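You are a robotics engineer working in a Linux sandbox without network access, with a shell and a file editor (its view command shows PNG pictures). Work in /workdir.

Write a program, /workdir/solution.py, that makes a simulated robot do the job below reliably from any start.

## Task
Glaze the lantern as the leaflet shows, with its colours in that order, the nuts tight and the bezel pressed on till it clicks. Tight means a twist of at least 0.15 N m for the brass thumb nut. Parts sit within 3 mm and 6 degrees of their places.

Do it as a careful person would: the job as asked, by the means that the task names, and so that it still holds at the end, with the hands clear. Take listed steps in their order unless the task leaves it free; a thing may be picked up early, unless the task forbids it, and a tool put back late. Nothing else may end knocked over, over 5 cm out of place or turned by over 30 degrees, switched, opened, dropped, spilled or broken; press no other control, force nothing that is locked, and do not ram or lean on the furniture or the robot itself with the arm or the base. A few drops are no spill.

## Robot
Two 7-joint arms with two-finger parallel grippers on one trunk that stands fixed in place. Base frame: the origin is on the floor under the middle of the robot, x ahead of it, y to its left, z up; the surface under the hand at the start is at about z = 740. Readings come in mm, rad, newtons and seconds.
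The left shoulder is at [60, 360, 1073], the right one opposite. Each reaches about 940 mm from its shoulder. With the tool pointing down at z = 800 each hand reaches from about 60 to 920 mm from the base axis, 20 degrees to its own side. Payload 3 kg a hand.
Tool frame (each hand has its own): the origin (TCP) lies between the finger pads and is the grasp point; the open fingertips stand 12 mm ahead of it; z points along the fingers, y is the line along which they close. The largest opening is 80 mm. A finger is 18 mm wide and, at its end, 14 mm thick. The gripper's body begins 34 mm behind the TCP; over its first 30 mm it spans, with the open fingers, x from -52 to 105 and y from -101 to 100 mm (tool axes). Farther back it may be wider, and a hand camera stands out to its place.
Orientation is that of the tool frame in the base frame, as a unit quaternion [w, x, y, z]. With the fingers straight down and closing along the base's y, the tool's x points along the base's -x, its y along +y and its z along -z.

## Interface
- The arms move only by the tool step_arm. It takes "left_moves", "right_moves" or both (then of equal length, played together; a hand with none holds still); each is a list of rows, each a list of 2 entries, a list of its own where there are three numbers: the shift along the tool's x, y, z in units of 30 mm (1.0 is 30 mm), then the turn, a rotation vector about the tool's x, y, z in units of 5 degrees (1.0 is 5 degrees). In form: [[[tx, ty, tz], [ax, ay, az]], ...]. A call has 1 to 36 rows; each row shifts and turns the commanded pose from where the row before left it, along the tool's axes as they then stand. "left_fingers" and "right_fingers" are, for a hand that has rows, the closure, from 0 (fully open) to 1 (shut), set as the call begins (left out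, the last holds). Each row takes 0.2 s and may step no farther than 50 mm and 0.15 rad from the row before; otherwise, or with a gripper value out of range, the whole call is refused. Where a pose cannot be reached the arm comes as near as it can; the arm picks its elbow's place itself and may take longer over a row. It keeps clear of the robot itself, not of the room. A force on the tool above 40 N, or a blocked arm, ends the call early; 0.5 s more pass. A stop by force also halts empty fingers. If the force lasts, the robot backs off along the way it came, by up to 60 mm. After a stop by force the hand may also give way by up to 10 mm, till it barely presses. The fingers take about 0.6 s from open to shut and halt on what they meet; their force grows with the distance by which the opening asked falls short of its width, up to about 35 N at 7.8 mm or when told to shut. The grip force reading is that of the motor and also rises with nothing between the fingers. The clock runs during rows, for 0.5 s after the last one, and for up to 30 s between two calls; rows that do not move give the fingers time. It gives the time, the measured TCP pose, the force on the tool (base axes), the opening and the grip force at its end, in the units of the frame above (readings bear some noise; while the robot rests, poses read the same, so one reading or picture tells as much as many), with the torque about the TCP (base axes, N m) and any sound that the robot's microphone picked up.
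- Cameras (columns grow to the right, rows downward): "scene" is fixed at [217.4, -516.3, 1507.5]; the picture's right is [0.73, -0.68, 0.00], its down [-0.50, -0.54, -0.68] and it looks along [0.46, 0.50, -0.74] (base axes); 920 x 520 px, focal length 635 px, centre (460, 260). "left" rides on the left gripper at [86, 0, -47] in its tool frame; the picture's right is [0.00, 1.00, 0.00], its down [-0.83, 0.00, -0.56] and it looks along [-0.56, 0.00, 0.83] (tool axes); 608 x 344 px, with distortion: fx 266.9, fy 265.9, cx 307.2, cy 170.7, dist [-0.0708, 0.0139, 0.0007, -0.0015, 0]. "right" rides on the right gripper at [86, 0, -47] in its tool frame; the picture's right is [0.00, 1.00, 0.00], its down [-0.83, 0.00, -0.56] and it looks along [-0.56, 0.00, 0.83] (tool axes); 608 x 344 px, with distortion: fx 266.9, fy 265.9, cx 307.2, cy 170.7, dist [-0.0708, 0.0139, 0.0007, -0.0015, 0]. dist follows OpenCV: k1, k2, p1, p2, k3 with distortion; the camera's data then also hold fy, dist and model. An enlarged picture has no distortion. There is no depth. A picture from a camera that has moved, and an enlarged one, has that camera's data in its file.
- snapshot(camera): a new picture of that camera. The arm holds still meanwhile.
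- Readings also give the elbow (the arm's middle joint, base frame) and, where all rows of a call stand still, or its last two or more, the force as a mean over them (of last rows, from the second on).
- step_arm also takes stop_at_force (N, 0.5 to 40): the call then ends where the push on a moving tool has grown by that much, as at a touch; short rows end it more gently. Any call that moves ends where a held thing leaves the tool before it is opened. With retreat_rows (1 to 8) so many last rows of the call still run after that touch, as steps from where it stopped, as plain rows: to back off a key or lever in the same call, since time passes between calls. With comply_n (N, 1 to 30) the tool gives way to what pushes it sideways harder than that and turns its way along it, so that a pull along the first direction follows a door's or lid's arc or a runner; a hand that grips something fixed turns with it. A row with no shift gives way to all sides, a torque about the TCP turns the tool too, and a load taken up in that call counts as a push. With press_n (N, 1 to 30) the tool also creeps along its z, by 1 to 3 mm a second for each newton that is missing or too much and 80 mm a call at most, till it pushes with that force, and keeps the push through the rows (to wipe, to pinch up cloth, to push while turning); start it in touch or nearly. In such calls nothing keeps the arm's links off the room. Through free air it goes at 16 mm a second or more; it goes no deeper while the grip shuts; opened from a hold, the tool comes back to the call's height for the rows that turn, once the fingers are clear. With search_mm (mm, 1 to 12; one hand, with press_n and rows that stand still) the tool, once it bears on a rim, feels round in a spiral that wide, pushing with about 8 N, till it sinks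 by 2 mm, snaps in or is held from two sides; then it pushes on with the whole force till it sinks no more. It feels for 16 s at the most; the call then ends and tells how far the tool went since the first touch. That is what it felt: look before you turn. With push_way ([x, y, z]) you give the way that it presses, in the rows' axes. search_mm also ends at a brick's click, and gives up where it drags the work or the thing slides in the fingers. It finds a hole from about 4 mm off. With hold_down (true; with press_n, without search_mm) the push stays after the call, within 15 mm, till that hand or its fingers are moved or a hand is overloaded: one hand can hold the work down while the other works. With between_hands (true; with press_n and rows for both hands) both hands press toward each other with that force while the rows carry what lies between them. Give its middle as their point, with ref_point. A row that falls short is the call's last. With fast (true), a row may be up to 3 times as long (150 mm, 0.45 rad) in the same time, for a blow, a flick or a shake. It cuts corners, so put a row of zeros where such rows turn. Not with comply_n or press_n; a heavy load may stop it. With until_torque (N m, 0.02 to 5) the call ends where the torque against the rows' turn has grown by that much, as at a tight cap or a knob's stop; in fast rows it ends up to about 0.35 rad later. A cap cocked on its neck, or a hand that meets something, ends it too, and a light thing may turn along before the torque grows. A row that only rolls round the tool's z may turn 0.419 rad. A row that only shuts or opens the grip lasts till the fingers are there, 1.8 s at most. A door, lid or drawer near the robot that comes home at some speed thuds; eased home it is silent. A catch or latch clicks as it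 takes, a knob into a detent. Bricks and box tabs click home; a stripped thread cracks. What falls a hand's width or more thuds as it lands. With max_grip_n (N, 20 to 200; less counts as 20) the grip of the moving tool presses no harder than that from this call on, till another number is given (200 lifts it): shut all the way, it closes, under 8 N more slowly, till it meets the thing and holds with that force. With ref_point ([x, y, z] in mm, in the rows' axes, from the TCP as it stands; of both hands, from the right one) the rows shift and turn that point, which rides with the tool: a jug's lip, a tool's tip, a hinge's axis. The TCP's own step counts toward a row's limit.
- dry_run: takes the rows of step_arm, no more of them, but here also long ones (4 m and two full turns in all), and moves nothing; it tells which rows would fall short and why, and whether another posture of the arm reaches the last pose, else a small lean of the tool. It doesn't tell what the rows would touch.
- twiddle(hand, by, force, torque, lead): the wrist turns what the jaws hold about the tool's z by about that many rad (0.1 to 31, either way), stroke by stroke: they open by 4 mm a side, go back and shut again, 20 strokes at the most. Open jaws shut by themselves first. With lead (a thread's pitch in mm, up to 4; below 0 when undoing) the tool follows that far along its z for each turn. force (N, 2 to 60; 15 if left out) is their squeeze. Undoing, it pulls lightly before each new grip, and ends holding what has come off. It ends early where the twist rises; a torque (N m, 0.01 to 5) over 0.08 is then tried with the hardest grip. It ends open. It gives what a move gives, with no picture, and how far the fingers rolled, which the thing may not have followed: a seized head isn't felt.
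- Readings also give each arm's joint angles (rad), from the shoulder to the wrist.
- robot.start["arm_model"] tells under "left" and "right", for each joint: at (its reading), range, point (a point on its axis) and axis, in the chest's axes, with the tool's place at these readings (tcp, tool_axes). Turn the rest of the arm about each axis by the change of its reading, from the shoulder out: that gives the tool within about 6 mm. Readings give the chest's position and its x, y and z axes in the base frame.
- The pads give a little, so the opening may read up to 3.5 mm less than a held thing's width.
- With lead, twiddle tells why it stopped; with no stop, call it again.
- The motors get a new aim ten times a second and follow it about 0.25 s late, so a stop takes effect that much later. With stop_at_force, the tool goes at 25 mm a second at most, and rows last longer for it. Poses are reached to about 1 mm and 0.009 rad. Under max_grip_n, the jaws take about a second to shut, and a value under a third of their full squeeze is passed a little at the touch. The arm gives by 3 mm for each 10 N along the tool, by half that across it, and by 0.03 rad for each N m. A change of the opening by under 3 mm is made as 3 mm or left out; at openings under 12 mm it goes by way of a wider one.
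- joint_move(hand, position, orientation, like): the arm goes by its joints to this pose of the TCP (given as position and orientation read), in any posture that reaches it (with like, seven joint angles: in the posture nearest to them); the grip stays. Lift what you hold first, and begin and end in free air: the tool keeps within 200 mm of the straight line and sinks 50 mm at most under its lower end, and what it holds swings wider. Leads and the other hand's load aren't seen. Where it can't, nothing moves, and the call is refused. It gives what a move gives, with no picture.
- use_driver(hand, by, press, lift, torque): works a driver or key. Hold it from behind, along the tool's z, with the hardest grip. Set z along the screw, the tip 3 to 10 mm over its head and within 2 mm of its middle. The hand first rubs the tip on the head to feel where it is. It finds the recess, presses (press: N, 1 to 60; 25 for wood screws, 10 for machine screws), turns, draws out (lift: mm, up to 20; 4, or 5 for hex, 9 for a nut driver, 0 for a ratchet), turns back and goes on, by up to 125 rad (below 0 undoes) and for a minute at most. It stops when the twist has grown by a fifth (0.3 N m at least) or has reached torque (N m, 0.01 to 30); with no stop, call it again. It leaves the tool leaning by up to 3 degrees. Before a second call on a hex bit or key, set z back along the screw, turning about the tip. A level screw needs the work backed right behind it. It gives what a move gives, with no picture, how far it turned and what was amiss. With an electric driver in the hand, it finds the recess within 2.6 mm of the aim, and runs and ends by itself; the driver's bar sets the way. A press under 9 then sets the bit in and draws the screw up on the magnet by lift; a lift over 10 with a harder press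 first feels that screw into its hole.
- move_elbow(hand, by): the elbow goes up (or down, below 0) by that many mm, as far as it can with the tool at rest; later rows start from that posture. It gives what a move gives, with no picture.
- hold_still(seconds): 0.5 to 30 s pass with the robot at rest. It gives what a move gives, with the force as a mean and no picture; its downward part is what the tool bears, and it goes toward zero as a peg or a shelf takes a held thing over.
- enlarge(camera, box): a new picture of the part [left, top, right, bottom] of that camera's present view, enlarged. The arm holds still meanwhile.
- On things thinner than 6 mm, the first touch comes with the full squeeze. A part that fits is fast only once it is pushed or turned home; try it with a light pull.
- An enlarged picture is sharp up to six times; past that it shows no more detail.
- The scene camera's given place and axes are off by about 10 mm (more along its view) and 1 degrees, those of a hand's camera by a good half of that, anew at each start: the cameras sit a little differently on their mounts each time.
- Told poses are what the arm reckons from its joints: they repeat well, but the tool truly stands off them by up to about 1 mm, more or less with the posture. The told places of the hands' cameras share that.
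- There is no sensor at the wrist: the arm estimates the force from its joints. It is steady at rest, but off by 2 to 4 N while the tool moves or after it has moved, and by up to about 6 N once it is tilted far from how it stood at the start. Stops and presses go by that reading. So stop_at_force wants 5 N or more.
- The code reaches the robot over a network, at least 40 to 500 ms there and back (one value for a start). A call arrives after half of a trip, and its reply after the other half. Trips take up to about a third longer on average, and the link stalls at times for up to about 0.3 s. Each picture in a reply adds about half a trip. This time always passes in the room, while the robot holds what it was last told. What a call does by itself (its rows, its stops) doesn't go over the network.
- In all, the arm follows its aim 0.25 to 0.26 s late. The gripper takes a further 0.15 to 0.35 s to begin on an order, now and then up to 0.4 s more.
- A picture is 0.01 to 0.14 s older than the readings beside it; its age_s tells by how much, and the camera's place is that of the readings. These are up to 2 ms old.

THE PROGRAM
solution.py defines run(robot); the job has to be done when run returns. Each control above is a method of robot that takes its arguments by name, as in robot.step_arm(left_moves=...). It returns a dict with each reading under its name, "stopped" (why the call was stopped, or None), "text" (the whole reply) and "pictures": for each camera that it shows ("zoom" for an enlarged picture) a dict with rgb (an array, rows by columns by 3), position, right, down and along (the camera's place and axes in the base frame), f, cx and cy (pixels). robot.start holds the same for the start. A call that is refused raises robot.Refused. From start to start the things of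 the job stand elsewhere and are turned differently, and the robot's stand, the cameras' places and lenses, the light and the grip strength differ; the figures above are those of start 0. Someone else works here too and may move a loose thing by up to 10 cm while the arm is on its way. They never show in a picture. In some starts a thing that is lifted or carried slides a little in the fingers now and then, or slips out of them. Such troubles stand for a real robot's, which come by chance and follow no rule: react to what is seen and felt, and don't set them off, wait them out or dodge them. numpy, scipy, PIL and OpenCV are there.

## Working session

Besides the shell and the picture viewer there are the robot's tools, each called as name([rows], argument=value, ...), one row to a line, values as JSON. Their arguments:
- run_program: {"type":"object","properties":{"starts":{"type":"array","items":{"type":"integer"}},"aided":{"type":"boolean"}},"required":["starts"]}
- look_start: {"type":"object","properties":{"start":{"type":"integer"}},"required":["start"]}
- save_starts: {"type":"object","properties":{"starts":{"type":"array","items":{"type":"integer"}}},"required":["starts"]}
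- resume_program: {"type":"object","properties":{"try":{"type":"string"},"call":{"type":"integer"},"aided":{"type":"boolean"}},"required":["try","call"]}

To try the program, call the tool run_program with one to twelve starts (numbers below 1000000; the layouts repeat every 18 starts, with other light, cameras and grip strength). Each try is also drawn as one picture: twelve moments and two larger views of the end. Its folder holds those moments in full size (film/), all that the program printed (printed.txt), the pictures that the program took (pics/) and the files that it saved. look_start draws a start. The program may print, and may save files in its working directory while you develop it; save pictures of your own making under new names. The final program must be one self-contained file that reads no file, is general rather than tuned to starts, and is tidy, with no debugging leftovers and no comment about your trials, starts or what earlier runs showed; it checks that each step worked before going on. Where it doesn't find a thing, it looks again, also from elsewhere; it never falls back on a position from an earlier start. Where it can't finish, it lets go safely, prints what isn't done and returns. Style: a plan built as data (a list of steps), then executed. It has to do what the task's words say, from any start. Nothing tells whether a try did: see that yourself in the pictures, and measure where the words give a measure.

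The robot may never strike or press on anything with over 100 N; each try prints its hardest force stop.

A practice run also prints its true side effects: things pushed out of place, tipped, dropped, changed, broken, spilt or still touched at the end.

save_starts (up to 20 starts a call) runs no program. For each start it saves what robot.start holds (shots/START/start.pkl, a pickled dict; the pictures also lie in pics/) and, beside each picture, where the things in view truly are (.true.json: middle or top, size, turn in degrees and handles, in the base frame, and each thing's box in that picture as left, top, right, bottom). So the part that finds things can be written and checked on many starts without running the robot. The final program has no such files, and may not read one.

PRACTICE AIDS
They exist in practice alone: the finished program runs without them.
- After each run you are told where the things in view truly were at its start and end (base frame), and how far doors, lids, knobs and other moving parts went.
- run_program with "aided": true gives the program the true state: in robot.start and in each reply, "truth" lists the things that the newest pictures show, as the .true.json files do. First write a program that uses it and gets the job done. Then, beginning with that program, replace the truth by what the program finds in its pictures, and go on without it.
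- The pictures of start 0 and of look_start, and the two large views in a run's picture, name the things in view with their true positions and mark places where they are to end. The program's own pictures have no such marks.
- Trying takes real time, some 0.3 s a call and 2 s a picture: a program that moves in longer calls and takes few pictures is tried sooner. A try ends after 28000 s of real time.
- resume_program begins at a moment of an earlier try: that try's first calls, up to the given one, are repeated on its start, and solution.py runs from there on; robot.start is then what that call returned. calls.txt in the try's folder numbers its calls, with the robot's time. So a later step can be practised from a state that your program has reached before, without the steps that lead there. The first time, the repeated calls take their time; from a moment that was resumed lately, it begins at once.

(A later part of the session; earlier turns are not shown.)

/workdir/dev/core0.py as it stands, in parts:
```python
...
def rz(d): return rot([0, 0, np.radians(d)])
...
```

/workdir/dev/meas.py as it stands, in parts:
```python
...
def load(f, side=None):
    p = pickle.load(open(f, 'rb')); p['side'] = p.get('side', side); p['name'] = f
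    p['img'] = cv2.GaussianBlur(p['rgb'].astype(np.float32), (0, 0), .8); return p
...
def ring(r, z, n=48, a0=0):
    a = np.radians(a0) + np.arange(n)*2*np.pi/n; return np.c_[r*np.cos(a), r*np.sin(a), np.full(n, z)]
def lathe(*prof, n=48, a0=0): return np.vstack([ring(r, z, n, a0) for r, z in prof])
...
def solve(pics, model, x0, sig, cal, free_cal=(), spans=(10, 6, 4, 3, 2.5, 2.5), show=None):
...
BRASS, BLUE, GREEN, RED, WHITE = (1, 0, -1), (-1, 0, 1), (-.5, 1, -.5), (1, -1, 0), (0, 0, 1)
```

View /tmp/a.png

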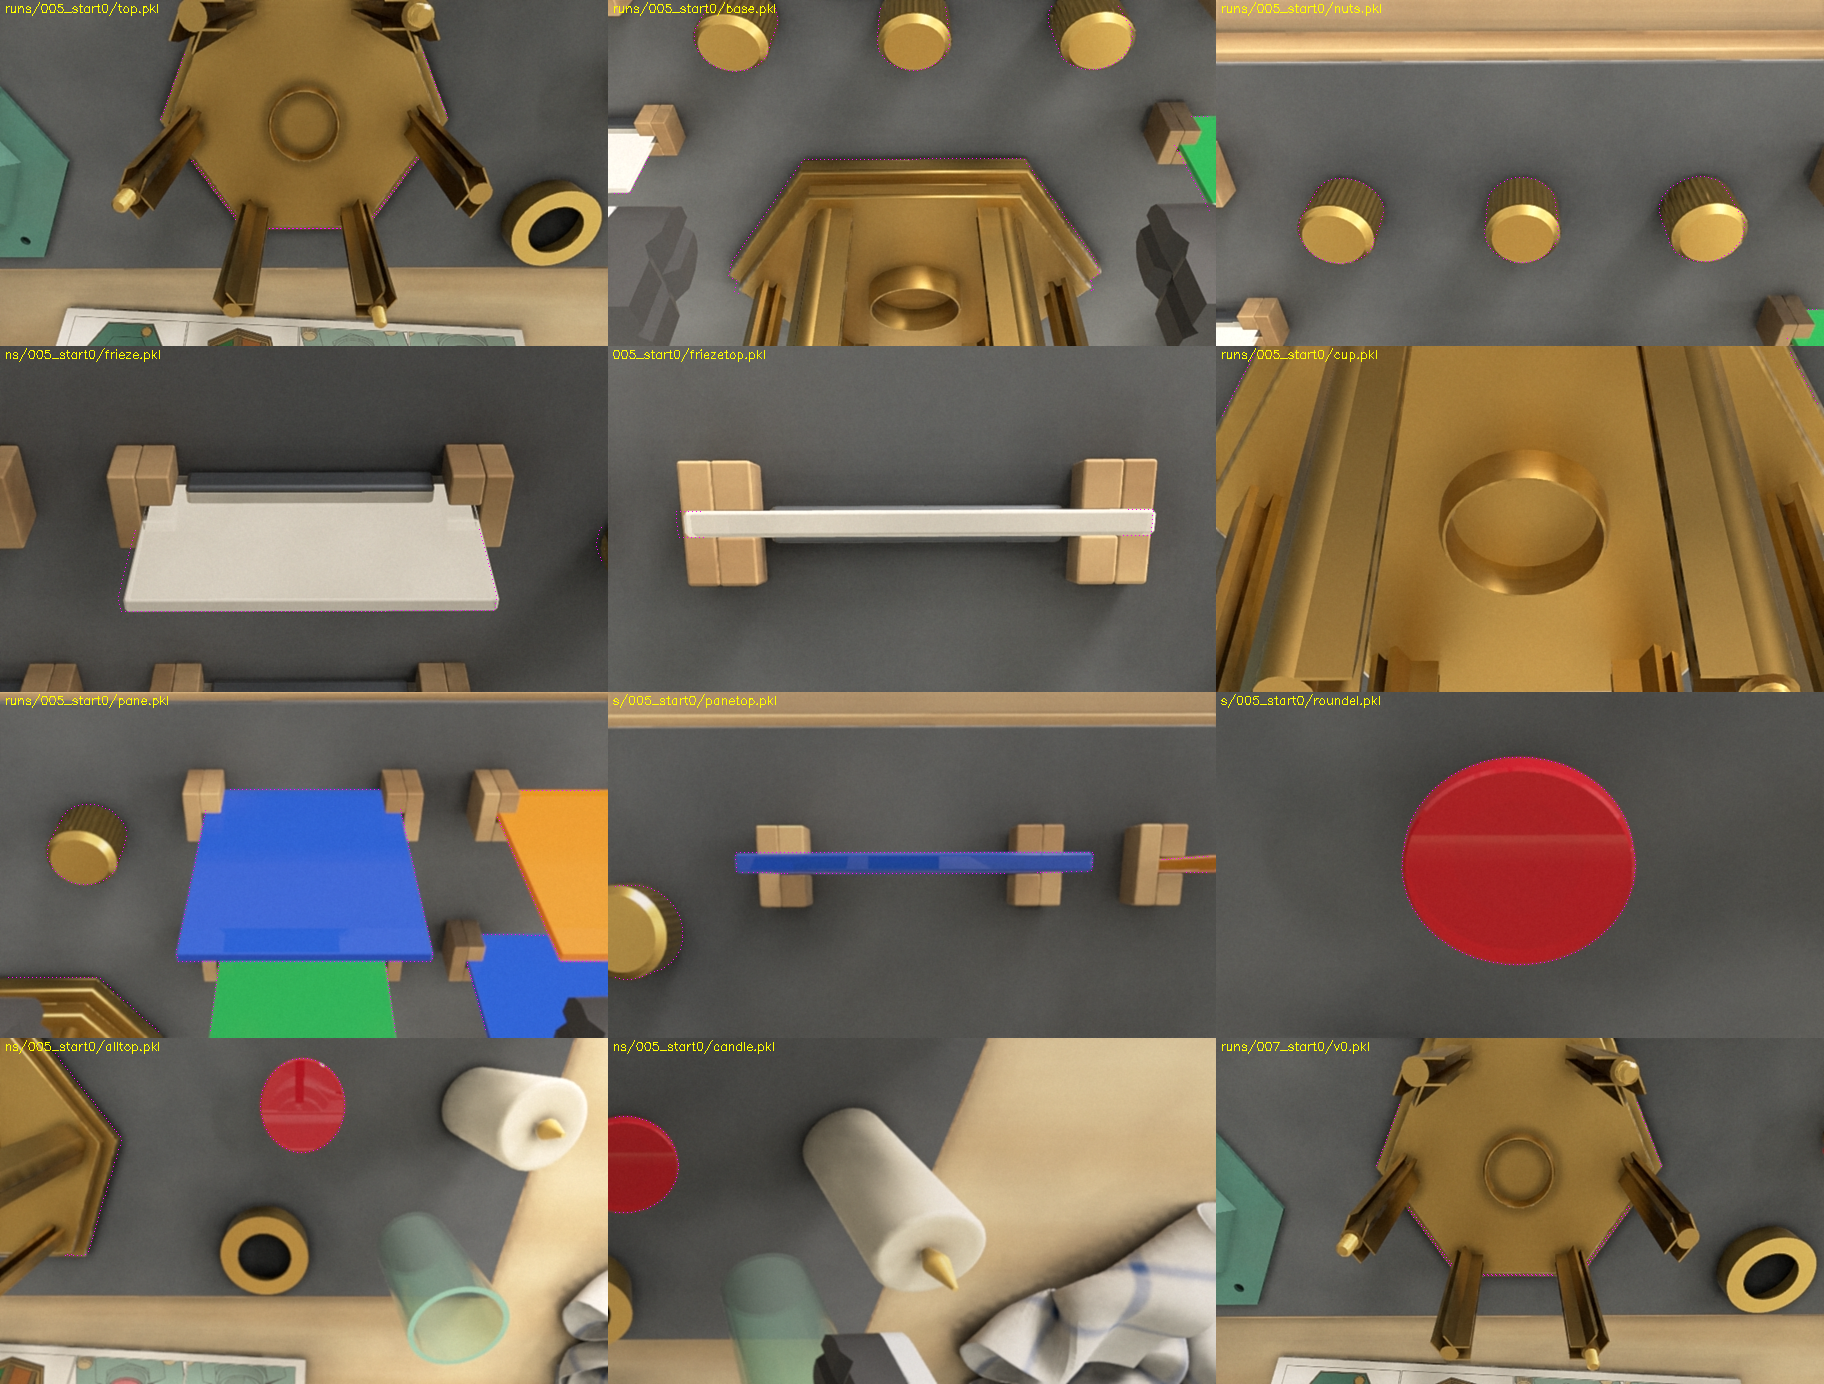

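```bash
cd /workdir; cat > dev/m2.py <<'EOF'
from meas import *
F = np.array([770., -100, 760]); R5 = 'runs/005_start0/'
CAL = dict(right=[-0.398, -2.5, 7.16, -0.013, -0.041, -0.122], left=[-0.135, 4.132, -3.655, -0.4, -0.155, 0.199])
DARK = (-.33, -.33, -.33); LIGHT = (.33, .33, .33)
what = sys.argv[1]
if what == 'roof':
    pics = [load(R5+n+'.pkl', 'right') for n in 'roof neck rooftop necktop'.split()] + [load(f'runs/009_start0/{n}.pkl') for n in 'survey surveyR'.split()]
    def model(y):
        c = F + [28 + y['x'], -245 + y['y'], 0]
        rims = [(ring(y['hr'], y['t']) + y['HR']*np.array([np.cos(a), np.sin(a), 0]) + c, DARK) for a in np.radians([30, 150, 270])]
        rims += [(ring(y['bore'], y['zb']) + c, DARK), (ring(y['r1'], y['z1']) + c, None), (ring(y['r2'], y['z2']) + c, None), (ring(y['r3'], y['z3']) + c, None)]
        rims += [(ring(y['p0'], y['t'], 6, 30) + c, None)]
        return [dict(solids=[lathe((y['R'], y['t0']), (y['R'], y['t']), n=6, a0=30) + c], hide=[], rims=rims, w=(-1, 1, 0))]
    x0 = dict(x=0, y=0, hr=3.75, t=3, t0=0, HR=70, bore=19, zb=35, r1=23, z1=35, r2=24.5, z2=38, r3=25.5, z3=38, R=87, p0=50)
    sig = {k: 2 for k in x0}
    solve(pics, model, x0, sig, CAL, spans=(5, 4, 3, 3, 2.5, 2.5), show='/tmp/a.png')
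if what == 'left':
    pics = [load(R5+n+'.pkl', 'left') for n in 'candle bezel chimney alltop'.split()] + [load(f'runs/010_start0/{n}.pkl') for n in 'pre held hover'.split()] + [load(f'runs/009_start0/{n}.pkl') for n in 'surveyL right5 left4 left5'.split()] + [load('runs/007_start0/v2.pkl', 'right')]
    def model(y):
        b = F + [y['bx'], y['by'], 0]; c = F + [-20, 300, 0]; h = F + [72, 280, 0]
        return [dict(solids=[lathe((y['br'], 0), (y['br'], y['bh'])) + b], rims=[(ring(y['bi'], y['bh'] + .3) + b, DARK)], w=BRASS),
                dict(solids=[lathe((y['cr'], 0), (y['cr'], y['ch'] - 1.5), (y['cr'] - 1.5, y['ch'])) + c], w=WHITE),
                dict(rims=[(ring(y['ho'], y['hh']) + h, (-1, 1, 0)), (ring(y['hi'], y['hh']) + h, (1, -1, 0))], w=None)]
    x0 = dict(bx=75, by=180, br=28, bh=16, bi=17, cr=18, ch=74, ho=25.5, hi=23, hh=95)
    solve(pics, model, x0, {k: 3 for k in x0}, CAL, spans=(14, 10, 6, 4, 3, 3, 2.5, 2.5), show='/tmp/a.png')
EOF
python3 dev/m2.py left; cp /tmp/a.png /tmp/b.png; python3 dev/m2.py roof
```

```text
n 1261 med 0.34
bx=71.80±0.18  by=175.09±0.07  br=29.60±0.11  bh=19.10±0.27  bi=18.28±0.07  cr=18.05±0.10  ch=75.42±0.23  ho=25.49±0.18  hi=22.38±0.21  hh=94.24±0.18
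n 2262 med 0.34
x=0.06±0.03  y=0.32±0.02  hr=3.45±0.19  t=2.51±0.25  t0=0.51±1.57  HR=70.25±0.30  bore=18.98±0.04  zb=35.57±0.11  r1=23.17±0.04  z1=35.29±0.11  r2=24.34±0.03  z2=37.98±0.09  r3=25.43±0.03  z3=37.92±0.11  R=87.45±0.21  p0=51.13±0.32
```

View /tmp/a.png

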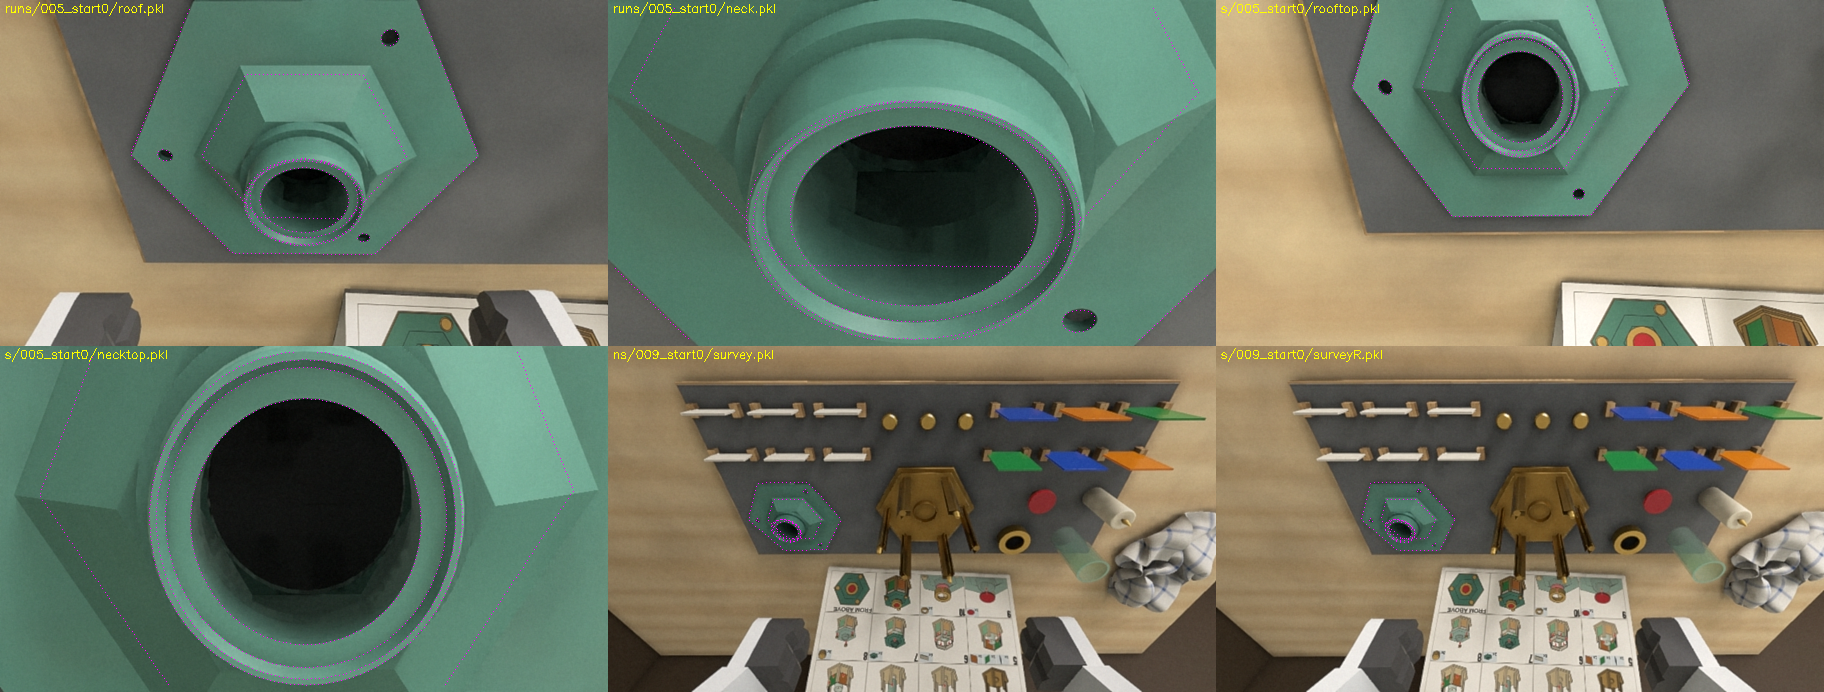

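```bash
cd /workdir; cat >> dev/m2.py <<'EOF'
def post(y, k):
    a = 30 + 60*k; c = y['R']*rz(a)[:, 0]
    S = [lathe((y['pr'], 14), (y['pr'], y['top']), n=16) + c]
    for s in (1, -1):
        Q = rz(a + s*120)
        S.append(np.array([[u, e*w, z] for u in (0, y['fl']) for e in (1, -1) for w, z in ((y['w0'], 14), (y['w0'], y['zf']))]) @ Q.T + c)
        for e in (1, -1): S.append(np.array([[u, e*(w - d), z] for u in (0, y['fl']) for d in (0, .7) for w, z in ((y['w1'], y['top']), (y['w0'], y['zf']))]) @ Q.T + c)
    if k % 2 == 0: S.append(lathe((3, y['top']), (3, y['tip'] - 1), (2.1, y['tip']), n=16) + c)
    return S
if what == 'frame':
    pics = [load(R5+n+'.pkl', 'right') for n in 'post0 post1 post2 side0 side2 side3 cup'.split()] + [load(f'runs/009_start0/{n}.pkl') for n in 'right4 right5 right6 left4 left5 right0 right1 right2 right3 left0 left1 left2'.split()] + [load(f'runs/010_start0/{n}.pkl') for n in 'seated after'.split()]
    pics += [load(R5+n+'.pkl', 'right') for n in 'top base post3 post4 post5 side1 side4 side5'.split()]
    def model(y):
        S = [lathe((y['b0'], 0), (y['b0'], y['bh0']), n=6, a0=30), lathe((y['b1'], 0), (y['b1'], y['bh1']), n=6, a0=30)] + [s for k in range(6) for s in post(y, k)]
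        rims = [(ring(y['pr'], y['top'], 16) + y['R']*rz(30 + 60*k)[:, 0] + F, LIGHT) for k in (1, 3, 5)]
        rims += [(ring(y['cr'], y['cz']) + F, LIGHT), (ring(y['cr0'], 14.01) + F, None)]
        return [dict(solids=[s + F for s in S], rims=rims, w=BRASS)]
    x0 = dict(R=70, pr=4.5, top=116, fl=10.2, w0=2.8, w1=4.25, zf=108, tip=128, b0=89.3, bh0=6.7, b1=84.2, bh1=14, cr=20.7, cz=24, cr0=18.5)
    solve(pics, model, x0, {k: 2 for k in x0}, CAL, spans=(10, 6, 4, 3, 2.5), show='/tmp/a.png')
EOF
time python3 dev/m2.py frame
```

```text
n 5362 med 0.48
R=69.86±0.03  pr=4.54±0.03  top=116.02±0.04  fl=10.41±0.06  w0=3.52±0.10  w1=4.26±0.04  zf=108.71±0.89  tip=126.42±0.10  b0=89.30±0.08  bh0=6.61±0.24  b1=89.05±0.10  bh1=7.36±0.24  cr=20.72±0.16  cz=23.08±0.30  cr0=19.46±0.16
real	0m40.984s
user	0m39.922s
sys	0m0.562s
```

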